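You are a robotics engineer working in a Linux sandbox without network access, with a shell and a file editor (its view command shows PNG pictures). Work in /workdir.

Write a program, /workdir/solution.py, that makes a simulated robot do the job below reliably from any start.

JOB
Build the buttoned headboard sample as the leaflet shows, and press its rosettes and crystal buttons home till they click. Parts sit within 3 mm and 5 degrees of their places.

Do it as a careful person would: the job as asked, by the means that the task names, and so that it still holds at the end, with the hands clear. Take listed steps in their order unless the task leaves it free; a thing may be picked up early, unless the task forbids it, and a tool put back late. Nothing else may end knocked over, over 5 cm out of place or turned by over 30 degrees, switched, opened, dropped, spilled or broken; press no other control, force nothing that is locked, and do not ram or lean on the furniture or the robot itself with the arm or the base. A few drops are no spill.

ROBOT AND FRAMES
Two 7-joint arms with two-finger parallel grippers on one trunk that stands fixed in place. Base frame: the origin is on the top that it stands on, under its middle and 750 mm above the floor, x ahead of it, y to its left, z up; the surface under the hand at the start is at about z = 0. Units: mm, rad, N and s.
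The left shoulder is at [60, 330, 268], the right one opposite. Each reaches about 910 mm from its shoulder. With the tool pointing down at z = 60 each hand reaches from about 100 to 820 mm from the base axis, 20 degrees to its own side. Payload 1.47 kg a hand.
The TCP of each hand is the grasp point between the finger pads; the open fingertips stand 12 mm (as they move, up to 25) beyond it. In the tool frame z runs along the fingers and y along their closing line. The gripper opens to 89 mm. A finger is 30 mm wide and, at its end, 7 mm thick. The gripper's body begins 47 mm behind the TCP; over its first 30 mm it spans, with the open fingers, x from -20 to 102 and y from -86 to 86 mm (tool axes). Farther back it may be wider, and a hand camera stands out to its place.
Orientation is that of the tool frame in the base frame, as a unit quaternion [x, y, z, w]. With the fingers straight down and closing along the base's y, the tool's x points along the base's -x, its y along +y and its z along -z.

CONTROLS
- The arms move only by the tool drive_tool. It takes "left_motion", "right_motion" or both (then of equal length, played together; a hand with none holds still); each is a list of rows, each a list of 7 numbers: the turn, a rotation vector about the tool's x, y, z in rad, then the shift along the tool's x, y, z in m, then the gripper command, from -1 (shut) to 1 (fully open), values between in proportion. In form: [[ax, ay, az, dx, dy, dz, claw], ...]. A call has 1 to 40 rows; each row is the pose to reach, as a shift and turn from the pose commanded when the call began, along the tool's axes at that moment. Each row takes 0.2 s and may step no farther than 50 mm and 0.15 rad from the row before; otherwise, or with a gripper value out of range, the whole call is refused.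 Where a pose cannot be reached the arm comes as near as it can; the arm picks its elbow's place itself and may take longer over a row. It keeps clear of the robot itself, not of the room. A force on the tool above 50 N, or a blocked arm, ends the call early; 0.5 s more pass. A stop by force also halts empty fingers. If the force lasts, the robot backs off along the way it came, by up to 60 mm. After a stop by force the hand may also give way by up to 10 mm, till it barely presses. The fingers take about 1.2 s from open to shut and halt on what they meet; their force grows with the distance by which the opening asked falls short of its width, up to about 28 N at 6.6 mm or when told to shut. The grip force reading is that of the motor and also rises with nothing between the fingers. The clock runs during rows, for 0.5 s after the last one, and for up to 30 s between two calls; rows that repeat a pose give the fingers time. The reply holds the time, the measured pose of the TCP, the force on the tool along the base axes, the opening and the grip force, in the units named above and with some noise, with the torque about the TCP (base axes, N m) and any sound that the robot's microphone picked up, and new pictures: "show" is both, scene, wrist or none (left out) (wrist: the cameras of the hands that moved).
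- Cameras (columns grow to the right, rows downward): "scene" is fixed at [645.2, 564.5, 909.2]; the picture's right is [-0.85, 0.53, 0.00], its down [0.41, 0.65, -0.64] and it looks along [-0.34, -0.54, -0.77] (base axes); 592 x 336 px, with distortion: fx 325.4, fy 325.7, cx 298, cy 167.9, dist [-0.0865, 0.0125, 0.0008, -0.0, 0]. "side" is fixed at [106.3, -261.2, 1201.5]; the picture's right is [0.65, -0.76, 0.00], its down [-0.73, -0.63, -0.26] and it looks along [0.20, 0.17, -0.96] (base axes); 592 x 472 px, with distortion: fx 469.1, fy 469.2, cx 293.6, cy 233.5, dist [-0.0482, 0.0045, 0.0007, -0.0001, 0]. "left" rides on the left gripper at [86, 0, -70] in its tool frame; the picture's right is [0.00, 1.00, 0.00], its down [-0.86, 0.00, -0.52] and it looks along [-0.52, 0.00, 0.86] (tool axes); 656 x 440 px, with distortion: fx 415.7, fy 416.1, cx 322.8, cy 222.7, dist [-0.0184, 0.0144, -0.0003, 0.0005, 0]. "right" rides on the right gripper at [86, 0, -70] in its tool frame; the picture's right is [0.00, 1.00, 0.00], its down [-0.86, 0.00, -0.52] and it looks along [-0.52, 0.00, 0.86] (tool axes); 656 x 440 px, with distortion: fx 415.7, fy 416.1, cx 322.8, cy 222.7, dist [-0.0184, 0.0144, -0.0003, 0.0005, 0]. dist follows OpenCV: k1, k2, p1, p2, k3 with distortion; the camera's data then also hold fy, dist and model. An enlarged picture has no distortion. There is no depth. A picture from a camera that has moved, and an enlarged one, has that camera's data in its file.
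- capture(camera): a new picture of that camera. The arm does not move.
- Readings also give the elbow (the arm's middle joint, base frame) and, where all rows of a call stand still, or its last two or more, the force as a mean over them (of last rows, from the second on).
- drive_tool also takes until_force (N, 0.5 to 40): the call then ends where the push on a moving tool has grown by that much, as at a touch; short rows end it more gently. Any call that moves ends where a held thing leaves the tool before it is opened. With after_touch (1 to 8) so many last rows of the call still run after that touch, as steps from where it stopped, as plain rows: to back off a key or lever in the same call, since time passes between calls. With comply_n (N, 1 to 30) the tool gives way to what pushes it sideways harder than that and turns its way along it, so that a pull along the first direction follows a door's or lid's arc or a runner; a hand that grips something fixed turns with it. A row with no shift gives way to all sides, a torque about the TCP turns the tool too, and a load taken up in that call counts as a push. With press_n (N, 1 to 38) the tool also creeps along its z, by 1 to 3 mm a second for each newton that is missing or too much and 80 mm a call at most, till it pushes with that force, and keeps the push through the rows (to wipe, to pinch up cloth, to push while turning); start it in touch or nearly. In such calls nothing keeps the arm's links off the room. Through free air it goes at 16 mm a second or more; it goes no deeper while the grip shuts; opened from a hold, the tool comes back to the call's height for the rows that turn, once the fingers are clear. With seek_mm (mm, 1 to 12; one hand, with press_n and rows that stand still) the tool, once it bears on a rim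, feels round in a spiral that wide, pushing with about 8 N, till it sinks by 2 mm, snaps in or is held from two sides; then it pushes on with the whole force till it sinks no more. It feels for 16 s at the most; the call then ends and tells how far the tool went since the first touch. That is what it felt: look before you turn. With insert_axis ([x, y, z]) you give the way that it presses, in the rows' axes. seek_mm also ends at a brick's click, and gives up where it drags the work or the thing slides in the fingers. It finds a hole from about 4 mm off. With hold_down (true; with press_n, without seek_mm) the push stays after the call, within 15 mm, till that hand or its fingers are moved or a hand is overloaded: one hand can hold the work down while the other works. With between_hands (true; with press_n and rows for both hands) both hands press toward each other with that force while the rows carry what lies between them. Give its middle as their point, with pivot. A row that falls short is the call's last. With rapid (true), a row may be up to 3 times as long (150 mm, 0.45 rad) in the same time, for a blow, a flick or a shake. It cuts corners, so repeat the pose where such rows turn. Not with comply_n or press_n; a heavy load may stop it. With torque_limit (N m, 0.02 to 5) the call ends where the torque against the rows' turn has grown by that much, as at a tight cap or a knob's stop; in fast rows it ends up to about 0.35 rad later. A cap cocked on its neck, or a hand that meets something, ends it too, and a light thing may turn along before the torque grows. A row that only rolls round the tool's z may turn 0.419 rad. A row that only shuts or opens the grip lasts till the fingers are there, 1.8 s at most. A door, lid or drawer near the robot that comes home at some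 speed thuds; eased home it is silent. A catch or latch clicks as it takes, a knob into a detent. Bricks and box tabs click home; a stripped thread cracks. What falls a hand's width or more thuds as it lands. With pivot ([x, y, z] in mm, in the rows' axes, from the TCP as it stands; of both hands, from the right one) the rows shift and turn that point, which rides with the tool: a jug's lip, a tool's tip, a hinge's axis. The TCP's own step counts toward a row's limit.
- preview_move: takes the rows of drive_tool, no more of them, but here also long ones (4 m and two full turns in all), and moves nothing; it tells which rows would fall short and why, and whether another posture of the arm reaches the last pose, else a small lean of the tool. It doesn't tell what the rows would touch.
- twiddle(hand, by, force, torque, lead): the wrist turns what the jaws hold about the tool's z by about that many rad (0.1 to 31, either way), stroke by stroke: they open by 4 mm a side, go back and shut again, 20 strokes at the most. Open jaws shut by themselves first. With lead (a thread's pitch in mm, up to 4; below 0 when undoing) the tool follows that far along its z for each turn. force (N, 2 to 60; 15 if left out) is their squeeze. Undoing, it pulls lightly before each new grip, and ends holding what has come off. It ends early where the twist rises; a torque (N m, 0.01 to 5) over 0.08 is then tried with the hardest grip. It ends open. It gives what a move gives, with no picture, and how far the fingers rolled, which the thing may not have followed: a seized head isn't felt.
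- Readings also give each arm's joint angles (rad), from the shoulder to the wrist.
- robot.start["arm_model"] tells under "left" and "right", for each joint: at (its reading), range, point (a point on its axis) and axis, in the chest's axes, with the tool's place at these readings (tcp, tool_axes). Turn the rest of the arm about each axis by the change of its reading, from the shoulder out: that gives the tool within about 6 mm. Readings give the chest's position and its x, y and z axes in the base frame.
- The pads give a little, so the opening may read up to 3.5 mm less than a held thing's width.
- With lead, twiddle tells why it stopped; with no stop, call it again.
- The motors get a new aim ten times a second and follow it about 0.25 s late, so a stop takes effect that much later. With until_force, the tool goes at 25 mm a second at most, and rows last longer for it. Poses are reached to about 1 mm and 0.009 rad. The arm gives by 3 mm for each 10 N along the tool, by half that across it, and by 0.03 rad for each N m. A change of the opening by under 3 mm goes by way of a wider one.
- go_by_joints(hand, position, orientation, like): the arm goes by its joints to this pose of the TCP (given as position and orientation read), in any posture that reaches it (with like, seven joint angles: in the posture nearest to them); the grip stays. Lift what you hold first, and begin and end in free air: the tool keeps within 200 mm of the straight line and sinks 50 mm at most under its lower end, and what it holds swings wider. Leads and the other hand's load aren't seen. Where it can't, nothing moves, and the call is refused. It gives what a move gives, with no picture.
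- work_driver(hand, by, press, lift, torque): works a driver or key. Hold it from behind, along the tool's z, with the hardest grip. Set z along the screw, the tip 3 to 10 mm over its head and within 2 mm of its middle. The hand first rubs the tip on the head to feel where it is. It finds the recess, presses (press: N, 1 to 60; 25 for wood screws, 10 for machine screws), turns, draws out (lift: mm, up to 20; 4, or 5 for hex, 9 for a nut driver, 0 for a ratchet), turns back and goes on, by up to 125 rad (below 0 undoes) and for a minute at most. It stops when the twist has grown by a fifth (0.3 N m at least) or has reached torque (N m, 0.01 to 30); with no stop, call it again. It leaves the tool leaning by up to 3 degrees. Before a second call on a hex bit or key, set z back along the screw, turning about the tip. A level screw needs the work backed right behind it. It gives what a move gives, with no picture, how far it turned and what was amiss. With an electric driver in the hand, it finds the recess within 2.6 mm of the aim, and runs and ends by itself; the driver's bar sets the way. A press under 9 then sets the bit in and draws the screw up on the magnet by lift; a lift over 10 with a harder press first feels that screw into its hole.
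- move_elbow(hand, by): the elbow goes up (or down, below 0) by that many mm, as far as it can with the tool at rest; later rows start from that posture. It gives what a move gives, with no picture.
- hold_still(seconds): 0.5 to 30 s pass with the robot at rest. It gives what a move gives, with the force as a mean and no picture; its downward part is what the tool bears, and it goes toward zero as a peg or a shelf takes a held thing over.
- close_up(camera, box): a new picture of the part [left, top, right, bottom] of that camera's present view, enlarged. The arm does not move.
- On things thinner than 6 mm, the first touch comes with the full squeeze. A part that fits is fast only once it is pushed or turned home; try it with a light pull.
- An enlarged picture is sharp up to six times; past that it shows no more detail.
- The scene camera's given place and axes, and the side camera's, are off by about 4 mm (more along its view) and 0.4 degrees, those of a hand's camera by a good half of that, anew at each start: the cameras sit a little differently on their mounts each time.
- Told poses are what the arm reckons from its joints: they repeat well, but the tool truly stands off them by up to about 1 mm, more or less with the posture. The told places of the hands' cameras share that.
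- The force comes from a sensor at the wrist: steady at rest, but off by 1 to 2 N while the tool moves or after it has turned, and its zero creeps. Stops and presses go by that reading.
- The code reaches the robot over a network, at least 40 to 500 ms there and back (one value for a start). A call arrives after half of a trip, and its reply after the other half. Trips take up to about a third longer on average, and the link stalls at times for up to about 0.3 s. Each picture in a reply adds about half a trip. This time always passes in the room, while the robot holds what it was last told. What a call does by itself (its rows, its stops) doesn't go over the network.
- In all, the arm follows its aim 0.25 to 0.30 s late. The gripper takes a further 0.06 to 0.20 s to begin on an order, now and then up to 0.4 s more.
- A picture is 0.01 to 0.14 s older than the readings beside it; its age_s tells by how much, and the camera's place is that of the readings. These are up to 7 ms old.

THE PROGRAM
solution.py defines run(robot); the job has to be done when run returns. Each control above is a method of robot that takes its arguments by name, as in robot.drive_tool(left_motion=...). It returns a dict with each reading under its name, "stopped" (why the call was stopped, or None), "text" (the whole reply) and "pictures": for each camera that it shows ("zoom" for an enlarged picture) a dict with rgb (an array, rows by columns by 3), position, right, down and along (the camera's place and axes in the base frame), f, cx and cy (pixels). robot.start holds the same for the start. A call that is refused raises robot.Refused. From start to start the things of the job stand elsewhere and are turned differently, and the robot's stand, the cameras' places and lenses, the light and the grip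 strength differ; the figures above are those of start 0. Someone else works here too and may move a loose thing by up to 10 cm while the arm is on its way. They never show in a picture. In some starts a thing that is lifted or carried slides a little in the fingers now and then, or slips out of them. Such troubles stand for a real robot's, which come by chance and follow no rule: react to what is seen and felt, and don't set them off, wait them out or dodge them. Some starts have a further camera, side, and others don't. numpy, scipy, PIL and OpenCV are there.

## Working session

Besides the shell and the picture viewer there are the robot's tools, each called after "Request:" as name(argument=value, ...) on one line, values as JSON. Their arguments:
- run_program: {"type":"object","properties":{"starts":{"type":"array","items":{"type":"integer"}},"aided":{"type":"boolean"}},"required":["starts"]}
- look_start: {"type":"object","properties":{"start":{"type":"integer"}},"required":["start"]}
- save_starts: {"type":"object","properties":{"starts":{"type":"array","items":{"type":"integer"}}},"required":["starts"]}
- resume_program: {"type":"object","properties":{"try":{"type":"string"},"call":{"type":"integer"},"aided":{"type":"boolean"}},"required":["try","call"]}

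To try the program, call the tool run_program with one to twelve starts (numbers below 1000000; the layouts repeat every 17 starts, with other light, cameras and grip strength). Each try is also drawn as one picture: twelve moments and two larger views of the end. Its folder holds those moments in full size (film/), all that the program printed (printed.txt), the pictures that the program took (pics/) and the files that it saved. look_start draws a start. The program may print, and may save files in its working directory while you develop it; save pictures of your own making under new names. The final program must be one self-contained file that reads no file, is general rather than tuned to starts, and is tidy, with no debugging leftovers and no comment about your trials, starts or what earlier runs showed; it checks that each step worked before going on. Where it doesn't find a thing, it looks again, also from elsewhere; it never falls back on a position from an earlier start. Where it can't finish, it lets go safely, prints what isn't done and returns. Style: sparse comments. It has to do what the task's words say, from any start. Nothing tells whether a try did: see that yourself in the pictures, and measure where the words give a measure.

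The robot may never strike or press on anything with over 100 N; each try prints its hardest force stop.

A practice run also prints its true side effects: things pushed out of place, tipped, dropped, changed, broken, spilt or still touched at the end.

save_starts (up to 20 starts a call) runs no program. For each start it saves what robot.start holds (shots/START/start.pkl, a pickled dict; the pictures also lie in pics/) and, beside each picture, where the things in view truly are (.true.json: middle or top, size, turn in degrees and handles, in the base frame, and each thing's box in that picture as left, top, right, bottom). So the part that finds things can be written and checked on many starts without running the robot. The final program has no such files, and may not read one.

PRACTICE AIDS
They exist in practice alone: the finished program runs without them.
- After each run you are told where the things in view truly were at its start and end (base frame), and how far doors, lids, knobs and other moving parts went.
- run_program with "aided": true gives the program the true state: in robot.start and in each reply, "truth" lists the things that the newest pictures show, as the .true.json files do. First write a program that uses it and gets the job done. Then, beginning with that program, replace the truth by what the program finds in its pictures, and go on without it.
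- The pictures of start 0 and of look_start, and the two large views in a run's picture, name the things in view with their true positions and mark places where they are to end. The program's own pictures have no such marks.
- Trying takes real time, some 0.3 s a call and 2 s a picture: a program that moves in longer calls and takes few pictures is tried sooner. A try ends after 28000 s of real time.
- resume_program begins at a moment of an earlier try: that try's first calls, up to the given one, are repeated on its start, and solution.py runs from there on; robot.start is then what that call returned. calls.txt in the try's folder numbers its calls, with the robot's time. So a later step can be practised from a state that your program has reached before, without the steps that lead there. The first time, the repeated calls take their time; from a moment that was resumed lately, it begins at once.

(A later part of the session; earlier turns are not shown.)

```bash
cd /workdir; cat dev/src/j_*.py
```

```text
# ---------------------------------------------------------------- the job

SURFACE = {'stile': BOARD_TOP, 'rail': BOARD_TOP, 'rosette': FRAME_TOP, 'pink pad': FRAME_TOP, 'teal pad': PAD_TOP - 1,
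           'button': PAD_TOP}
ENTRY = {'stile': 29, 'rail': 20, 'rosette': 11, 'pink pad': 18, 'teal pad': 23, 'button': 33}
SPIRAL = [np.sqrt(k) * np.array([np.cos(2.4 * k - 2.4), np.sin(2.4 * k - 2.4)]) for k in range(1, 13)]


class Job:
    def __init__(self, robot):
        self.hands = [Hand(robot, 'left'), Hand(robot, 'right')]
        self.board = self.holder = self.leaflet = None
        self.loose, self.seated, self.barred = [], {}, []

    # ------------------------------------------------------------ what is where

    @property
    def room(self):
        """What stands round the work, with the walls behind the leaflet and beside the table."""
        back = self.leaflet.T[0, 3] + 190 if self.leaflet else 680
        side = min(-700, self.board.T[1, 3] - 850) if self.board else -700
        walls = [Part('wall', flat(back, 0)), Part('wall', flat(0, side, 0, -PI / 2))]
        return ROBOT + walls + [part for part in (self.leaflet, self.holder) if part]

    @property
    def work(self):
        """The board with all that is on it."""
        if not self.board:
            return []
        dowels = [Part('dowel', self.board.T @ flat(x, y)) for x, y in DOWELS]
        return [self.board] + dowels + [Part(part.kind, self.board.T @ part.T) for part in self.seated.values()]

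    @property
    def missing(self):
        kinds = [seat.kind for seat in SEATS if seat not in self.seated]
        for part in self.loose + [hand.load for hand in self.hands if hand.load]:
            kinds.remove(part.kind)
        return kinds

    def things(self, without=None):
        return [part for part in self.room + self.work + self.loose if part is not without and part.kind != 'wall']

    def obstacles(self, without=None):
        return Obstacles([part for part in self.room + self.work + self.loose if part is not without])

    @property
    def surroundings(self):
        """All that an arm must keep clear of, apart from the robot itself."""
        return Obstacles(self.room[len(ROBOT):] + self.work + self.loose)

    def travel(self, hand, T, posture):
        """Brings the hand to T, with the other one out of the way."""
        for other in self.hands:
            if other is not hand:
                self.park(other)
        if not hand.travel(self.surroundings, T, posture):
            raise Setback('no free way')

    def park(self, hand):
        if not hand.parked:
            self.rise(hand)
            T = hand.station(95 if hand.side > 0 else 40, 425, 130, 330)
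            hand.parked = hand.travel(self.surroundings, T, hand.arm.best_posture(T)[0])

    def rise(self, hand):
        if hand.T[2, 3] < TRAVEL_HEIGHT - 10 or COLUMNS.hand_gap(hand.T, 44) < 10:
            hand.move(*way_out(hand.T)[1:], until_force=15)

    # ------------------------------------------------------------ looking round

    def survey(self, low, high, skip=()):
        """Pictures that together show the table between the corners, from two sides where they can."""
        spots = lattice(zip((*low, 25), (*high, 25)), 20)
        reach = np.min([np.linalg.norm(spots[:, :2] - hand.arm.shoulder[:2], axis=1) for hand in self.hands], 0)
        spots = spots[(reach < 790) & (reach > 75) & (np.linalg.norm(spots[:, :2], axis=1) > 60)]
        obstacles, stops, shows = self.obstacles(), [], []
        for hand in self.hands:
            for _, T, posture in hand.lookouts:
                if obstacles.hand_gap(T, 0) > 15 and not any(np.allclose(T, view.tool, atol=5) for view in skip):
                    stops.append((hand, T, posture))
                    shows.append(in_sight(T @ MOUNT, spots))
        shows, chosen = np.array(shows, float), []
        for turn in range(60):
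            count = shows[chosen].sum(0)
            gain = shows @ np.select([count == 0, count == 1, count == 2], [1.0, 0.3, 0.05], 0)
            if gain.max() > min(18, len(spots) / 12):
                chosen.append(gain.argmax())
            elif chosen and turn < 40:
                chosen.pop(0)
        views = []
        for hand, T, posture in (stops[i] for i in sorted(chosen)):
            try:
                if not hand.load:
                    hand.open_to(2)
                self.travel(hand, T, posture)
                views.append(hand.look())
            except Setback:
                continue
        trace('survey', len(views))  #dbg
        return views

    def looks_round(self, hands, place, height):
        """Pictures of a place from this high, each from a side that is as new as can be."""
        obstacles, options, yaws = self.obstacles(), [], []
        for hand, yaw, back, more in product(hands, np.arange(12) * PI / 6, (30, 80, 130), (0, 70)):
            T = pose((*place[:2] - back * np.array([np.cos(yaw), np.sin(yaw)]), height + more), downward(yaw))
            posture, strain = hand.arm.best_posture(T)
            if strain < 1.5 and obstacles.hand_gap(T, 89) > 25 and unblocked(T @ MOUNT, place[None])[0]:
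                options.append((back / 300 + more / 150 + strain / 3, hand, yaw, T, posture))
        while options:
            options.sort(key=lambda o: min([abs(wrap(o[2] - yaw)) for yaw in yaws], default=0) - o[0] - 0.3 * o[1].parked)
            _, hand, yaw, T, posture = options.pop()
            try:
                self.travel(hand, T, posture)
            except Setback:
                continue
            yaws.append(yaw)
            if not hand.load:
                hand.open_to(FULL_OPENING)
            yield hand.look()

    def calibrate(self, hand):
        """Finds how the hand's camera truly sits, from three looks at the board's holes."""
        marks = np.array([(x, y, BOARD_TOP) for x, y in SOCKETS + DOWELS])
        views, seen = [], []
        for view in islice(self.looks_round([hand], self.board.middle, 190), 8):
            board = Part('board', fit([view], [self.board], (9, 9, 0, 0, 0, 0.04))[0] @ self.board.T)
            D, share, _ = fit([view], [board], (3, 3, 5, 0.01, 0.01, 0.01))
            views.append(view)
            if share > 0.55:
                uv = view.pix(apply(D @ board.T, marks))
                shown = sample(view.clear, uv)[:, 0] > 0.99
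                seen.append((view, marks[shown], uv[shown]))
                if len(seen) == 3:
                    break
        if len(seen) < 2:
            raise Setback("the board can't be made out from near")

        def errors(x):
            hand.offset[:] = twist(x[:6])
            T = self.board.T @ flat(x[6], x[7], 0, x[8])
            return np.concatenate([(view.pix(apply(T, P)) - uv).ravel() for view, P, uv in seen] + [x[:3] / 10, x[3:6] / 0.02])

        x = least_squares(errors, np.zeros(9), x_scale=[1, 1, 1, 0.003, 0.003, 0.003, 1, 1, 0.01]).x
        hand.offset[:] = twist(x[:6])
        trace('calibrated', hand.name, x[:3], x[3:6] * 1000, np.sqrt((errors(x) ** 2).mean()))  #dbg
        self.board.T = self.board.T @ flat(x[6], x[7], 0, x[8])
        return views

    def table(self):
        if not self.board:
            return (-40, -720), (800, 900)
        return (-40, self.board.T[1, 3] - 640), (self.leaflet.T[0, 3] + 190, self.board.T[1, 3] + 640)

    def take_stock(self, views, low, high):
        """Adds the missing parts that the pictures show."""
        for family in (('pink pad', 'teal pad'), ('stile', 'rail'), ('rosette',), ('button',)):
            wanted = [kind for kind in self.missing if kind in family]
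            for part in find(views, wanted, self.things(), low, high) if wanted else ():
                if part.score > 0.3 and part.kind in self.missing:
                    self.loose.append(part)
                (0.27 < part.score < 0.45) and trace('  found', part.kind, part.middle, round(part.score, 2), round(part.lean, 2), part in self.loose)  #dbg

    def first_look(self):
        views = []
        for _ in range(2):
            views += self.survey((200, -300), (620, 480), views)
            boards = find(views, ['board'], ROBOT, (0, -700), (800, 900))
            if boards and boards[0].score > 0.35:
                break
        else:
            raise Setback("the board isn't to be seen")
        self.board = boards[0]
        self.leaflet = find_leaflet(views, self.board)
        for hand in self.hands[::-1]:
            views += self.calibrate(hand)
        views += self.survey(*self.table())
        self.holder = next((part for part in find(views, ['holder'], self.things(), *self.table()) if part.score > 0.3), None)
        trace('board', self.board.T[:3, 3], yaw_of(self.board.T), 'leaflet', self.leaflet.T[:3, 3], 'holder', self.holder and self.holder.middle)  #dbg
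        self.take_stock(views, *self.table())
        return views

    def look_again(self, near=None):
        """Forgets where the loose parts near a point were, and finds them anew; failing that, all over the table."""
        areas = [self.table()] * 2 if near is None else [(near[:2] - 230, near[:2] + 230), self.table()]
        views = []
        for low, high in areas:
            low, high = np.maximum(low, self.table()[0]), np.minimum(high, self.table()[1])
            views += self.survey(low, high, views)
            self.loose = [part for part in self.loose if (part.middle[:2] < low + 30).any() or (part.middle[:2] > high - 30).any()]
            self.take_stock(views, low, high)
            if not self.missing:
                return

    # ------------------------------------------------------------ taking a part

    def choose(self, kind):
        """Shares the seats out among the loose parts by reach, and plans for the pair that is easiest now."""
        parts = [part for part in self.loose if part.kind == kind]
        seats = [seat for seat in SEATS if seat.kind == kind and seat not in self.seated]
        efforts = np.array([[min(hand.effort(part.middle) + hand.effort(place) for hand in self.hands)
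                             + np.linalg.norm(part.middle - place) / 1000
                             for place in (apply(self.board.T, seat.middle) for seat in seats)] for part in parts])
        shared = sorted(zip(*linear_sum_assignment(efforts)), key=lambda pair: efforts[pair])
        plans = []
        for i, j in shared + [(i, efforts[i].argmin()) for i, j in shared if j != efforts[i].argmin()]:
            plan = self.plan(parts[i], seats[j])
            if plan:
                plans.append((plan.cost + 3 * ((i, j) not in shared), plan, seats[j]))
                if plan.cost < 1.5:
                    break
        return min(plans, key=lambda option: option[0], default=(0, None, None))[1:]

    def plan(self, part, seat):
        for hand in self.hands:
            hand.reluctance = 0.3 * hand.parked
        around = Obstacles(self.room + [other for other in self.loose if other is not part])
        return best_plan(self.hands, part, self.obstacles(part), around, seat_goals(self.board, seat), self.barred)

    def locate(self, view, part, lengthwise=True):
        """Fits a loose part to a near picture."""
        span = (7 * lengthwise, 7, 0, 0, 0, 0 if part.kind in ROUND else 0.05)
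        D, share, count = fit([view], [part], span, self.things(part), pose(part.middle, rz(yaw_of(part.T))))
        seen = Part(part.kind, D @ part.T)
        alike = resemblance(view, view.clear, seen, 0.2)
        trace('locate', part.kind, seen.middle, 'moved', seen.middle - part.middle, 'share %.2f alike %.2f n %d' % (share, alike, count))  #dbg
        if share < 0.4 or alike < 0.3:
            raise Setback(f"the {part.kind} isn't where it was", part.middle)
        part.T = seen.T

    def over_end(self, hand, part, T):
        """The pose T, moved along a bar till the camera looks straight down on its end; None where there is no room."""
        along = part.T[:3, 0] * np.sign(part.T[:3, 0] @ T[:3, 0])
        end, obstacles = part.middle + along * part.shape.size[0] / 2, self.obstacles()
        for shift in range(0, 150, 10):
            U = pose(shift * along) @ T
            if obstacles.hand_gap(U, round(hand.opening)) < 5:
                return None
            _, down, ahead = apply(inv(U @ MOUNT), end)
            if down > -0.45 * ahead:
                return U if hand.reaches(U) else None

    def pick(self, plan):
        hand, part = plan.hand, plan.part

        def way():
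            return way_out(part.T @ inv(plan.grip))

        def approach(*poses, step=5.0):
            if hand.move(*poses, step=step, until_force=5):
                raise Setback(f'the hand met something on its way to the {part.kind}', part.middle)

        trace('pick', hand.name, part.kind, part.middle, 'cost %.1f' % plan.cost, 'tilt %.2f' % np.arccos(min(1, -way()[0][2, 2])), plan.opening, plan.pick_posture)  #dbg
        self.barred.append((hand, way()[0]))
        self.travel(hand, way()[3], plan.pick_posture)
        hand.open_to(plan.opening)
        self.locate(hand.look(), part)
        if not hand.reaches(*way()[2::-1]):
            raise Setback(f"the arm can't get down to the {part.kind}")
        over_end = self.over_end(hand, part, way()[2]) if part.kind in BARS else None
        if over_end is not None:
            approach(over_end)
            self.locate(hand.look(), part)
        approach(*way()[2:0:-1])
        self.locate(hand.look(), part, part.kind not in BARS)
        hand.settle(way()[1], 1.0)
        approach(way()[0], step=2.5)
        grip = inv(hand.T) @ part.T
        trace('at grasp', (inv(way()[0]) @ hand.T)[:3, 3])  #dbg
        hand.open_to(0)
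        if abs(hand.opening - part.shape.size[1] + 1) > 3:
            hand.open_to(plan.opening)
            raise Setback(f'the fingers missed the {part.kind}', part.middle)
        self.loose.remove(part)
        hand.sounds.clear()
        hand.load = Part(part.kind, centred(part.kind, grip))
        if hand.move(way()[1], step=5, until_force=12) or hand.move(*way()[2:], until_force=12):
            raise Setback(f'the {part.kind} caught on something')
        self.barred.pop()

    def check_grip(self, hand, view):
        """Finds how far the load has slid down or swung between the fingers."""
        held = Part(hand.load.kind, view.tool @ hand.load.T)
        across = view.tool[:3, 1]
        frame = pose(held.middle, square_up([np.cross(across, (0, 0, 1)), across, (0, 0, 1)]))
        span = {'button': (0, 1, 4, 0.08, 0.12, 0), 'rosette': (0, 1, 5, 0, 0.1, 0)}.get(held.kind, (5 * (held.kind not in BARS), 1.5, 5, 0.02, 0.1, 0.015))
        D, share, count = fit([view], [held], span, frame=frame)
        grip = inv(view.tool) @ D @ held.T
        trace('in hand', held.kind, Part(held.kind, grip).middle - hand.load.middle, 'turn', Rotation.from_matrix(grip[:3, :3] @ hand.load.T[:3, :3].T).as_rotvec() * 1000, 'share %.2f n %d' % (share, count))  #dbg
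        if share > 0.4:
            hand.load.T = grip
        return share > 0.4

    # ------------------------------------------------------------ seating a part

    def track(self, view, hiding=(), least=0.55):
        """The board's pose as this picture has it, or None."""
        work, frame = self.work, pose(view.tool[:3, 3] * (1, 1, 0))
        D, share, count = fit([view], work, (4, 4, 2, 0.008, 0.008, 0.015), work + self.loose + list(hiding), frame)
        T = D @ self.board.T
        trace('track', T[:3, 3] - self.board.T[:3, 3], turn_between(self.board.T, T) * 1000, 'share %.2f n %d' % (share, count))  #dbg
        if share > least:
            self.board.T = flat(*T[:2, 3], 0, yaw_of(T))
            return T

    def find_board(self, hand):
        """Finds the work anew from high above, after it has been moved."""
        self.rise(hand)
        views = []
        stops = [stop for stop in hand.lookouts if self.obstacles().hand_gap(stop[1], 0) > 15]
        spots = apply(self.board.T, lattice(((-200, 200), (-230, 230), (20, 20)), 30))
        for _, T, posture in sorted(stops, key=lambda stop: -in_sight(stop[1] @ MOUNT, spots).sum())[:6]:
            if len(views) < 2 and hand.travel(self.surroundings, T, posture):
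                views.append(hand.look())
        work, guesses = self.work[:1] + self.work[5:13], []
        for view, x, y, turn in product(views[:1], range(-90, 91, 45), range(-90, 91, 45), (-0.25, 0, 0.25)):
            T = self.board.T @ flat(x, y, 0, turn)
            parts = [Part(part.kind, T @ inv(self.board.T) @ part.T) for part in work]
            D, share, _ = fit([view], parts, (24, 24, 0, 0, 0, 0.13), parts)
            guesses.append(Part('board', D @ T, share))
        for guess in sorted(guesses, key=lambda guess: -guess.score)[:4]:
            parts = [Part(part.kind, guess.T @ inv(self.board.T) @ part.T) for part in self.work]
            D, share, _ = fit(views, parts, (6, 6, 0, 0, 0, 0.03), parts)
            trace('board again', (D @ guess.T)[:3, 3], 'share %.2f %.2f' % (guess.score, share))  #dbg
            if share > 0.5:
                self.board.T = D @ guess.T
                return
        raise Setback("the board isn't to be found")

    def carry(self, hand, goals, around, height):
        """Brings the load this high over the easiest of the goals; gives that goal and a picture."""
        _, goal, posture = put_choice(hand.arm, hand.joints, around, hand.load.kind, hand.load.T, goals(hand, hand.load.T))
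        if goal is None:
            raise Setback(f"the {hand.load.kind} can't be put there as it is held")
        self.travel(hand, way_out(goal @ inv(hand.load.T))[3], posture)
        if hand.move(raised(goal @ inv(hand.load.T), height), until_force=8, step=5):
            raise Setback(f'the {hand.load.kind} met something on its way')
        view = hand.look()
        self.check_grip(hand, view)
        return goal, view

    def put(self, hand, seat):
        kind = seat.kind
        for least in (0.55, 0.45, 0.35):
            goal, view = self.carry(hand, seat_goals(self.board, seat), Obstacles(self.room + self.loose), ENTRY[kind] + 40)
            local = inv(self.board.T) @ goal
            board = self.track(view, [Part(kind, view.tool @ hand.load.T)], least)
            if board is not None:
                break
            self.find_board(hand)
        else:
            raise Setback("the board can't be made out from near")
        outward = flat(*0.6 * np.sign(seat.T[:2, 3]) * (kind in BARS))
        if not self.insert(hand, kind, board @ outward @ local @ inv(hand.load.T)):
            raise Setback(f"the {kind} won't go in")
        self.release(hand)
        part = self.inspect(hand, seat, local)
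        if kind in ROUND:
            hand = self.press(hand, part)
        self.seated[seat] = part
        self.rise(hand)

    def release(self, hand):
        width, hand.load = hand.load.shape.size[1], None
        hand.open_to(width + 10)
        hand.move(raised(hand.T, 20), step=5)
        hand.move(raised(hand.T, 60))

    def insert(self, hand, kind, T):
        """Lowers the load toward the tool pose T; where it lands on a flat, it tries the places round about."""
        fingers = apply(T, finger_points(round(hand.opening)))[:, 2].min()
        release = max(SURFACE[kind] + 1 - fingers, 2.5 if kind in ROUND else -1)
        aim, level, pokes = T, np.inf, []
        hand.move(raised(T, ENTRY[kind] + 6), step=10, until_force=8)
        while True:
            hand.settle(raised(aim, min(level, ENTRY[kind] + 1) + 4))
            hand.lower(T[2, 3] + release)
            height = hand.T[2, 3] - T[2, 3]
            trace('insert', kind, 'off', hand.T[:2, 3] - T[:2, 3], 'height %.1f release %.1f' % (height, release), height > release + 2)  #dbg
            if height < release + 2:
                return True
            if height < level - 5:
                inside = height < ENTRY[kind] - 5
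                spacing = (0.6, 0.6) if inside or 'pad' in kind else (2.2, 1.0) if kind in BARS else (1.4, 1.4)
                middle = pose((*hand.T[:2, 3], T[2, 3]), T[:3, :3]) if np.isfinite(level) else T
                level, pokes = height, [flat(*T[:2, :2] @ (spacing * poke)) @ middle for poke in SPIRAL]
            if not pokes:
                return False
            aim = pokes.pop(0)
            hand.move(raised(hand.T, max(level, height) + 5 - height), step=3)

    def inspect(self, hand, seat, local):
        """Looks how the part sits on the board; gives it in the board's axes."""
        view = hand.look()
        board = self.track(view, [Part(seat.kind, self.board.T @ local)])
        board = self.board.T if board is None else board
        part = Part(seat.kind, board @ local)
        D, share, count = fit([view], [part], (3, 3, 3, 0.03, 0.03, 0 if seat.kind in ROUND else 0.02), self.work)
        off = inv(board) @ D @ part.T
        trace('inspect', seat.kind, off[:3, 3] - local[:3, 3], turn_between(local, off) * 1000, 'share %.2f n %d' % (share, count), hand.sounds)  #dbg
        return Part(seat.kind, local if seat.kind in ROUND else flat(*off[:2, 3], local[2, 3], yaw_of(off)))

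    def pressing_pose(self, part, yaw, tilt=0.0):
        """The tool's pose when the shut fingertips bear on the part's middle, with it home."""
        top = apply(self.board.T @ part.T, (0, 0, part.shape.size[2]))
        return pose(top, downward(yaw, tilt)) @ pose((-12 * np.sign(tilt), 0, -fingertip(0) - 3.5 * abs(tilt)))

    def come_to_press(self, part):
        """Brings the hand that reaches the part best over it; gives that hand and its yaw and tilt."""
        around, options = Obstacles(self.room + self.loose), []
        for hand, yaw, tilt in product(self.hands, np.arange(12) * PI / 6, (0, -0.2, 0.2)):
            way = way_out(self.pressing_pose(part, yaw, tilt))
            posture, strain = hand.arm.best_posture(way[3], way[0])
            if strain < 6:
                cost = strain + 8 * abs(tilt) + hand.effort(way[0][:3, 3]) + cramped(min(around.hand_gap(T, 0) for T in way))
                options.append((cost, hand, yaw, tilt, way, posture))
        for cost, hand, yaw, tilt, way, posture in sorted(options, key=lambda option: option[0])[:4]:
            if np.isfinite(cost):
                hand.open_to(44)
                self.travel(hand, way[3], posture)
                if hand.reaches(*way[2::-1]):
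                    hand.move(way[2])
                    self.track(hand.look(), [Part(part.kind, self.board.T @ part.T)])
                    return hand, yaw, tilt
        raise Setback(f'no hand gets at the {part.kind} to press it')

    def press(self, hand, part):
        """Presses the part home with shut fingertips; gives the hand that did it."""
        yaw, tilt = yaw_of(hand.T) + PI, 0.0
        T = self.pressing_pose(part, yaw)
        if Obstacles(self.room + self.loose).hand_gap(T, 0) < 5 or not hand.reaches(raised(T, 18), raised(T, -3)):
            self.rise(hand)
            hand, yaw, tilt = self.come_to_press(part)
            T = self.pressing_pose(part, yaw, tilt)
        hand.open_to(0)
        hand.move(raised(T, 18), until_force=8, step=10)
        for force in (10, 18):
            hand.settle(raised(T, 14), 1.0)
            touched = hand.move(raised(T, -8), step=1, until_force=force)
            height = hand.T[2, 3] - T[2, 3]
            trace('press', 'height %.1f' % height, touched, hand.sounds)  #dbg
            hand.move(raised(hand.T, 12), step=5)
            if touched and (hand.sounds[-1:] == ['snap'] or height < 1 and force > 10):
                return hand
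        raise Setback(f"the {part.kind} didn't click home")

    def fill(self, kind):
        """Seats one more part of this kind; tells whether it did."""
        place = None
        for _ in range(8):
            try:
                if place is not None or not any(part.kind == kind for part in self.loose):
                    self.look_again(place)
                    if not any(part.kind == kind for part in self.loose):
                        return False
                plan, seat = self.choose(kind)
                if not plan:
                    print('no plan')  #dbg
                    return False
                self.pick(plan)
                self.put(plan.hand, seat)
                return True
            except Setback as setback:
                print(f'{kind}: {setback}')
                trace('SETBACK')  #dbg
                place = setback.place
                for hand in self.hands:
                    if hand.load:
                        return False
                    self.rise(hand)
        return False


def run(robot):
    job = Job(robot)
    job.first_look()
    for seat in SEATS:
        if not job.fill(seat.kind):
            print('not done:', seat.kind)
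            break
    for hand in job.hands:
        job.park(hand)
```

```bash
cd /workdir; cat dev/x_drop.py; cat dev/x_rail.py; cat dev/lg.py; cat dev/t20.py dev/t22.py dev/t16.py; ls runs | tail -30
```

```text
import os
KINDS = {'plywood backboard':'board','short stile':'stile','long rail':'rail','pink velvet pad':'pink pad','teal velvet pad':'teal pad','corner rosette':'rosette','crystal stud button':'button'}
def _run(robot):
    start = int(os.getcwd().split('start')[-1]); rng = np.random.default_rng(start)
    mode = {0: 'A', 7: 'A', 9: 'B', 11: 'B', 4: 'C', 6: 'C'}[start]
    job = Job(robot); job.first_look(); drops = []
    def drop(kind, over_board):
        parts = [p for p in job.loose if p.kind == kind and not getattr(p, 'dropped', 0)]
        plans = [pl for pl in (job.plan(p, next(s for s in SEATS if s.kind == kind)) for p in parts) if pl]
        if not plans: return
        plan = min(plans, key=lambda pl: pl.cost); hand = plan.hand
        try:
            job.pick(plan)
            for _ in range(300):
                p = apply(job.board.T, rng.uniform(-1, 1, 3) * ((100, 130, 0) if over_board else (230, 480, 0)))
                if not over_board and (job.obstacles().gap(np.array([[*p[:2], 10]])) < 39 or p[0] > job.leaflet.T[0, 3] - 70): continue
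                T = pose((*p[:2], 160), downward(rng.uniform(-PI, PI))); q, s = hand.arm.best_posture(T, like=hand.joints)
                if s < 1 and job.obstacles().gap(apply(T, hand.points)) > 39: break
            job.travel(hand, T, q)
            a = rng.uniform(-PI, PI); d = np.array([np.cos(a), np.sin(a), 0]) * 30
            hand.move(pose(-2 * d) @ T); hand.load = None
            rows = hand.rows([pose(d) @ T], 30.1); hand.claw = 1.0
            for r in rows: r[6] = 1.0
            hand.read(robot.drive_tool(**{hand.name + '_motion': rows}))
        except Setback as e:
            trace('setback', e); hand.load = None; hand.open_to(89); job.rise(hand); p = hand.T[:3, 3]
        c0 = _state['calls']; low, high = np.maximum(p[:2] - 230, job.table()[0]), np.minimum(p[:2] + 230, job.table()[1])
        views = job.survey(low, high); known = [(k.kind, k.T.copy()) for k in job.things()]
        truth = [t for v in views for t in (_views[v.id][3] or []) if KINDS.get(t['name']) == kind]
        cen = lambda t: np.array(t.get('centre', t.get('middle')), float)
        truth = [t for t in truth if all(np.linalg.norm(cen(t)[:2] - k.middle[:2]) > 6 for k in job.things() if k.kind == kind)]
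        found = find(views, [kind], job.things(), low, high)
        at = cen(truth[0]) if truth else found[0].middle if found else p * (1, 1, 0)
        trace('DROP', kind, p[:2], 'truth', truth[:1], 'found', [(f.middle, round(f.score, 2)) for f in found[:3]])
        near = list(islice(job.looks_round(job.hands, at, at[2] + (130 if kind in ROUND else 190)), 4))
        drops.append((kind, p, truth[:1], at, [v.id for v in views], [v.id for v in near], known, (low, high)))
        pickle.dump(drops, open('drops.pkl', 'wb'))
        part = Part(kind, flat(*at[:2], max(0, at[2] - 25), np.radians(truth[0].get('yaw', 0)) + PI / 2 * ('pad' in kind) if truth else 0)); part.dropped = 1; job.loose.append(part)
    if mode == 'A':
        for kind, over in [('stile', 1), ('rail', 0)] + [('rosette', 0)] * 4 + [('pink pad', 0)] + [('button', 0)] * 6 + [('rail', 1), ('teal pad', 1)]: drop(kind, over)
    else:
        for seat in SEATS[:4 if mode == 'B' else 12]: job.fill(seat.kind)
        for kind in ['rosette'] * 4 + ['pink pad', 'teal pad'] if mode == 'B' else ['button'] * 6: drop(kind, 1)

def _run(robot):
    job = Job(robot); L, R = job.hands; R.claw = -1.0
    def say(t):
        R.read(robot.hold_still(seconds=0.5)); trace(t, R.T[:3, 3], 'yaw %.1f' % (yaw_of(R.T) * 1000), 'F', R.force, 'M', R.torque)
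    say('blocked'); T0 = R.T.copy(); trace(T0[:3, :3] * 100)
    v = R.look(); c = T0[:3, 3]
    for e in (-1, 1):
        p = np.array([*(c[:2] + e * 125 * T0[:2, 0]), 36]); uv = v.pix(p); trace(uv)
        if 0 < uv[0] < 656 and -40 < uv[1] < 440: robot.close_up(camera='right', box=[int(uv[0]) - 60, max(0, int(uv[1]) - 45), int(uv[0]) + 60, max(0, int(uv[1]) - 45) + 90])
    robot.close_up(camera='scene', box=[150, 80, 400, 250])
    R.move(raised(T0, 8), step=2); say('lifted')
    for dx, dy in [(-1.2, 0), (-2, 0), (0, -1), (0, 1.5), (-1.2, 1.5), (-1.2, -1)]:
        R.settle(flat(dx, dy, 8) @ T0, 0.3); say(f'over {dx} {dy}')
        R.move(raised(R.T, -13), step=1, until_force=5); say('   down %.1f' % (R.T[2, 3] - T0[2, 3]))
        R.move(raised(R.T, T0[2, 3] + 8 - R.T[2, 3]), step=2)
"""lg.py RUN call [call...] [-k zoom] [-full]: overlays of the logged fits"""
from data import *
import sol
class Log:
    def __init__(s,run):
        s.raw,s.off,s.fits=pickle.load(open(f'/workdir/runs/{run}/log.pkl','rb')); s.cache={}
    def view(s,i):
        if i not in s.cache:
            h,p,o,t=s.raw[i]; p=dict(p); p['rgb']=cv2.imdecode(p['rgb'],1)[...,::-1].copy(); v=View(p,s.off[h],o); v.truth=t; v.id=i; v.hand=h
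            if len(s.cache)>40: s.cache.clear()
            s.cache[i]=v
        return s.cache[i]
    def cases(s,who=None,kind=None,calls=None):
        for c,w,ids,parts,span,others,frame,out in s.fits:
            if (who and w not in who) or (kind and kind not in parts[0][0]) or (calls and c not in calls): continue
            P=[Part(k,T) for k,T in parts]; O=[next((p for p in P if p.kind==k and np.allclose(p.T,T)),None) or Part(k,T) for k,T in others]
            yield c,w,[s.view(i) for i in ids],P,span,O,frame,out
if __name__=='__main__':
    L=Log(sys.argv[1]); calls=[int(a) for a in sys.argv[2:] if a.isdigit()]; ims=[]; lab=[]; full='-full' in sys.argv
    for c in calls:
        cs=list(L.cases(calls=[c]))
        if not cs: ims.append(L.view(c).rgb[...,::-1]); lab.append(c)
        for c,w,V,P,span,O,frame,(D,q,n) in cs:
            if w=='track' and '-track' not in sys.argv: continue
            M={p:Part(p.kind,D@p.T) for p in P}
            ims.append(overlay(V[-1],list(M.values()),[M.get(o,o) for o in O],k=2 if full else 4,crop=not full)); lab.append(f'{c} {w} {q:.2f}')
    n=len(ims); cols=min(n,2 if full or n==4 else 3); w=750 if full else 480
    sheet(ims,cols,w,int(w*.68) if full else w,lab)
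from drops import *
import time
kind=sys.argv[1]; ims=[]; lab=[]; res={}
for s in sys.argv[2:]:
    L,D=drops(f'018_start{s}')
    for i,(k,p,t,at,sv,near,known,area) in enumerate(D):
        if k!=kind: continue
        V=[L.view(j) for j in near]; K=[Part(*a) for a in known]; t0=time.time()
        at=np.array(at,float)+(3,-4,2)
        f=any_round_pose(V,'crystal' if k=='button' else k,at,K); t1=time.time()-t0
        print(s,i,t and (t[0]['centre'],t[0]['tilt']),'|',apply(f.T,(0,0,f.shape.size[2]/2)),'lean %.0f score %.3f low %.1f  %.1fs'%(np.degrees(f.lean),f.score,apply(f.T,f.shape.points)[:,2].min(),t1),flush=True)
        res[s,i]=f.T
        for v in V[:4]: ims.append(overlay(v,[f],K,k=3,crop=True,pad=10)); lab.append(f'{s}.{i} {f.score:.2f}')
sheet(ims,8,190,190,lab,name=f'/workdir/dev/m_{kind}{sys.argv[2]}.png'); pickle.dump(res,open(f'res_{kind}{sys.argv[2]}.pkl','wb'))
from drops import *
import time,os
ims=[]; lab=[]
res={}
for f in ('res_button0.pkl','res_rosette0.pkl'): res.update(pickle.load(open(f,'rb')))
LONG=pickle.load(open('res_long.pkl','rb')) if os.path.exists('res_long.pkl') else {}
def known_at(s,D,i):
    K=[Part(*a) for a in D[i][6]]; out=[]
    for p in K:
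        for j in range(i):
            if D[j][0]==p.kind and np.allclose(p.T[:2,3],D[j][3][:2],atol=.01) and (str(s),j) in {**res,**LONG}: p=Part(p.kind,{**res,**LONG}[str(s),j])
        out.append(p)
    return out
if __name__=='__main__':
  for s in sys.argv[2:]:
    L,D=drops(f'018_start{s}')
    for i,(k,p,t,at,sv,near,known,area) in enumerate(D):
        if (k in ROUND)!=(sys.argv[1]=='round') or (s,i) in [('0',5),('11',5)]: continue
        K=known_at(s,D,i); t0=time.time(); S=[L.view(j) for j in sv]
        tr=Part(k,res[s,i]).middle if k in ROUND and (s,i)!=('9',3) else np.array(at,float)
        G=suspects(S,k,K,*area); r=next((n for n,g in enumerate(G) if np.linalg.norm(g.middle[:2]-tr[:2])<(25 if k in ROUND else 60)),None)
        print(s,i,k,t and t[0]['tilt'],'rank',r,r is not None and G[r].middle-tr,[round(float(g.score),2) for g in G[:6]],'%.1fs'%(time.time()-t0),flush=True)
        if k not in ROUND and r is not None:
            V=[L.view(j) for j in near]; t0=time.time(); f=any_long_pose(V,G[r],K); LONG[s,i]=f.T
            print('    ->',f.middle-tr,'lean %.0f score %.2f %.1fs'%(np.degrees(f.lean),f.score,time.time()-t0))
            for v in V[:2]: ims.append(overlay(v,[f],K,k=2,crop=True,pad=10)); lab.append(f'{s}.{i} {f.score:.2f}')
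  if ims: sheet(ims,6,250,250,lab); pickle.dump(LONG,open('res_long.pkl','wb'))
from lg import *
import time,resource
L=Log(sys.argv[1]); ids=sorted(i for i in L.raw if i<int(open(f"/workdir/runs/{sys.argv[1]}/trace.txt").read().split("] board ")[0].split("[")[-1])+1); V=[L.view(i) for i in ids]
s=pickle.load(open('/workdir/shots/0/start.pkl','rb'))
class R: start=s
J=Job(R); t=time.time()
J.board=find(V[:6],['board'],ROBOT,(0,-700),(800,900))[0]; J.leaflet=find_leaflet(V[:6],J.board)
J.holder=find(V,['holder'],J.things(),*J.table())[0]; J.take_stock(V,*J.table())
print(len(V),J.missing,time.time()-t,resource.getrusage(0).ru_maxrss/1024)
print(" ".join("%s %.2f"%(p.kind[:3],p.score) for p in J.loose))
011_start1
012_start1
013_start0
014_start0
015_start0
015_start1
015_start3
015_start4
016_start0
016_start1
016_start4
017_start1
017_start10
017_start11
017_start12
017_start2
017_start3
017_start4
017_start5
017_start6
017_start7
017_start8
017_start9
018_start0
018_start11
018_start4
018_start6
018_start7
018_start9
019_start9
```

```bash
cd /workdir; cat runs/019_start9/trace.txt | cut -c1-200; grep -h -B1 -A14 'insert rail.*True' runs/018_start9/trace.txt | cut -c1-160 | head -60; grep -h 'inspect button' runs/017_start*/trace.txt | cut -c1-140 | head -12; grep -h 'insert button' runs/017_start*/trace.txt | cut -c1-140 | head -12
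```

```text
[1] blocked [357.3  -9.9  50.9] yaw 1630.2 F [-1.2 -1.1  6.4] M [-180.  -70.   50.]
[1] [[  -5.9   99.8    0. ]
 [  99.8    5.9   -0.3]
 [  -0.3   -0.  -100. ]]
[2] [323.8 531.4]
[2] [ 320.9 -390.9]
[5] lifted [357.2 -10.2  57. ] yaw 1630.2 F [ 0.8 -0.5 -1.3] M [110.  30.  60.]
[10] over -1.2 0 [356.   -9.8  59.5] yaw 1628.8 F [ 2.5 -1.2 -0.3] M [-130. -130.   60.]
[12]    down 3.6 [356.1  -9.9  55.2] yaw 1631.6 F [ 3.9  1.3 -1.1] M [-140.   10.   80.]
[18] over -2 0 [355.9 -10.1  58.5] yaw 1630.2 F [ 0.3  0.2 -0.5] M [-40.  50.   0.]
[20]    down 1.6 [355.9  -9.8  52.5] yaw 1630.2 F [ 0.  -0.2 -0.1] M [200. 100.  40.]
[26] over 0 -1 [356.6 -10.5  59.2] yaw 1630.2 F [-2.2  3.9 -1. ] M [110. 130. 300.]
[28]    down 7.1 [356.7 -10.6  58.7] yaw 1631.6 F [-2.5  3.8 -1.3] M [ 50.  20. 280.]
[34] over 0 1.5 [357.5  -9.   58.4] yaw 1627.4 F [-3.3 -3.1 -0.4] M [ 40.  60. 440.]
[36]    down 7.3 [357.6  -9.   58. ] yaw 1627.4 F [-0.6  0.  -0.4] M [-70. -30.  20.]
[42] over -1.2 1.5 [356.3  -8.7  59. ] yaw 1628.8 F [ 1.1 -2.8 -0.5] M [  20.  -70. -160.]
[44]    down 4.6 [356.5  -8.6  55.8] yaw 1633.0 F [ 1.2 -2.6 -0.2] M [-100.   10. -200.]
[50] over -1.2 -1 [356.   -9.8  59.8] yaw 1631.6 F [0.7 5.  1.4] M [ 300.   20. -110.]
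[52]    down 1.8 [356.5  -9.6  53.6] yaw 1634.5 F [ 0.2 -0.2 -1.4] M [20. 40.  0.]
cpu 0
[169]       step 5.3 [357.4 -10. ] [-1.2 -1.3  8. ]
[169] insert rail off [ 0.6 -1.6] height 4.3 release -1.0 True
[177]       step 8.3 [357.   -8.5] [-2.1  6.1 -0.4]
[178]       step 6.7 [356.7  -8.5] [-1.   3.2  0.2]
[179]       step 6.2 [356.7  -8.4] [-0.7  2.1  0.7]
[181]       step 6.0 [356.5  -8.6] [-0.8  2.4  1.1]
[182]       step 5.7 [356.6  -8.5] [-1.4  1.3  3.4]
[183]       step 5.2 [356.9  -8.4] [-1.9 -1.5  6. ]
[183] insert rail off [0.1 0. ] height 4.2 release -1.0 True
[191]       step 8.3 [357.4  -8.6] [-0.5 -0.7  1.9]
[192]       step 7.9 [357.5  -8.6] [-0.7 -0.9  3.6]
[193]       step 7.7 [357.5  -8.6] [0.4 1.9 2.7]
[194]       step 6.4 [357.1  -8.6] [ 1.1 -0.2  2.8]
[195]       step 5.4 [357.4  -8.4] [-1.  -1.1  5.1]
[196]       step 5.4 [357.3  -8.5] [0.5 1.6 3.4]
[197]       step 5.4 [357.4  -8.5] [-1.8 -2.   7.3]
[197] insert rail off [ 0.6 -0.1] height 4.4 release -1.0 True
[205]       step 9.4 [355.8  -8.3] [0.  0.5 0.8]
[206]       step 9.1 [355.8  -8.3] [-0.6 -2.3  3.8]
[207]       step 7.6 [355.7  -8.2] [-1.2 -0.9  3.2]
[208]       step 7.5 [355.7  -8.3] [ 0.4 -0.1  3. ]
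[209]       step 6.8 [355.7  -8.5] [ 0.6 -0.4  4.7]
[210]       step 5.9 [355.8  -8.5] [0.3 1.4 3.2]
[211]       step 4.9 [355.7  -8.6] [-0.8 -0.8  4.2]
[212]       step 4.8 [355.6  -8.6] [ 0.5 -0.3  5.5]
[213]       step 3.6 [355.8  -8.6] [0.5 0.7 4.5]
[214]       step 2.8 [355.7  -8.5] [-1.6 -1.6  7. ]
[214] insert rail off [-1.1 -0.1] height 1.8 release -1.0 True
[222]       step 8.5 [356.6  -8.1] [ 7.7  2.5 -2. ]
[223]       step 7.0 [356.5  -8.1] [ 5.7  1.7 -0.7]
[224]       step 6.7 [356.6  -8. ] [3.4 0.9 0.9]
[226]       step 5.4 [356.8  -8. ] [3.3 0.8 1. ]
[227]       step 4.9 [356.7  -8.1] [2.4 0.  3.8]
[228]       step 4.8 [356.8  -8.1] [ 0.6 -0.8  5. ]
[229]       step 4.6 [356.8  -8.1] [-0.8 -0.4  6.7]
[229] insert rail off [0.  0.3] height 3.6 release -1.0 True
[237]       step 9.1 [357.3  -9.3] [-0.6 -0.2 -0.1]
[238]       step 8.8 [357.2  -9.4] [ 1.1  0.5 -0.1]
[239]       step 8.3 [357.4  -9.4] [-1.  -0.6  2. ]
[240]       step 6.6 [357.4  -9.6] [0.7 0.5 1.1]
[242]       step 6.0 [357.3  -9.5] [0.7 0.8 0.5]
[243]       step 6.0 [357.4  -9.5] [-0.2 -0.2  2.7]
[244]       step 5.7 [357.4  -9.5] [-0.9 -0.4  4.8]
[245]       step 5.7 [357.3  -9.5] [0.6 0.7 4.2]
[246]       step 5.2 [357.6  -9.3] [-1.8 -1.1  7.2]
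[246] insert rail off [ 0.8 -0.9] height 4.2 release -1.0 True
[254]       step 9.2 [356.1  -8.1] [-0.9  6.  -1.7]
[255]       step 7.1 [355.8  -8. ] [-0.6  4.  -1.2]
[257]       step 5.5 [355.8  -8. ] [-0.6  3.7 -0.5]
[258]       step 5.1 [356.3  -7.9] [-1.2  1.   2.4]
[259]       step 4.9 [356.3  -7.9] [-1.9  0.7  2.6]
[260]       step 4.7 [356.2  -7.9] [-0.3 -1.2  4.7]
[261]       step 4.5 [356.3  -7.9] [-1.2 -0.1  6.1]
[261] insert rail off [-0.5  0.5] height 3.5 release -1.0 True
[269]       step 9.1 [357.6  -8.6] [ 7.6 -0.6 -2. ]
[270]       step 7.3 [357.4  -8.7] [ 5.7 -0.8 -2. ]
[271]       step 7.2 [357.4  -8.7] [ 4.8  0.1 -0.9]
[273]       step 5.3 [357.5  -8.8] [ 4.9 -0.1 -0.8]
[274]       step 5.3 [357.5  -8.8] [ 2.3 -1.8  2.7]
[275]       step 5.3 [357.6  -8.7] [ 0.8 -1.3  4.5]
[471] inspect button [0.1 0.2 1. ] [ 2.1 -7.5 -0. ] share 0.82 n 193 []
[501] inspect button [-0.3 -0.  -0.1] [-9.4  4.8 -0. ] share 0.68 n 193 []
[537] inspect button [0.  0.3 2. ] [ 3.4 -5.9 -0. ] share 0.75 n 194 []
[571] inspect button [-0.2 -0.3  1.7] [7.2 1.7 0. ] share 0.62 n 193 []
[601] inspect button [ 0.1 -0.3  1.9] [ 1.6 -4.6 -0. ] share 0.64 n 194 []
[667] inspect button [ 0.6 -0.5  3. ] [  5.4 -10.6   0.1] share 0.73 n 195 []
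[698] inspect button [ 0.5 -0.   0.1] [ 8.1 -2.   0. ] share 0.59 n 196 []
[728] inspect button [ 0.4 -0.3 -0.4] [8.5 2.  0. ] share 0.59 n 193 []
[585] inspect button [0.6 0.1 2.3] [ 9.2 -2.3 -0. ] share 0.84 n 197 []
[616] inspect button [0.  0.1 1. ] [-8.   1.8 -0. ] share 0.55 n 197 []
[666] inspect button [-0.1  0.2  2.1] [ 4.9 -2.3  0. ] share 0.55 n 197 []
[714] inspect button [-0.2 -0.2  2.2] [ 8.2 -4.8  0. ] share 0.60 n 198 []
[467] insert button off [-0.8  0.7] height 3.0 release 2.5 False
[497] insert button off [-0.2 -0.3] height 2.2 release 2.5 False
[533] insert button off [-1.3  0.2] height 3.1 release 3.1 False
[567] insert button off [-2.1 -0.3] height 3.9 release 3.6 False
[597] insert button off [-0.  -0.5] height 2.5 release 2.5 False
[663] insert button off [ 0. -0.] height 4.1 release 3.6 False
[694] insert button off [0.  0.2] height 5.8 release 5.5 False
[724] insert button off [ 0.1 -0.2] height 2.8 release 3.2 False
[581] insert button off [-0.1 -0.5] height 2.4 release 2.6 False
[612] insert button off [ 0.3 -0.3] height 2.7 release 3.0 False
[662] insert button off [-0.3 -0.9] height 3.5 release 3.2 False
[710] insert button off [ 0.1 -0.3] height 3.2 release 2.6 False
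```

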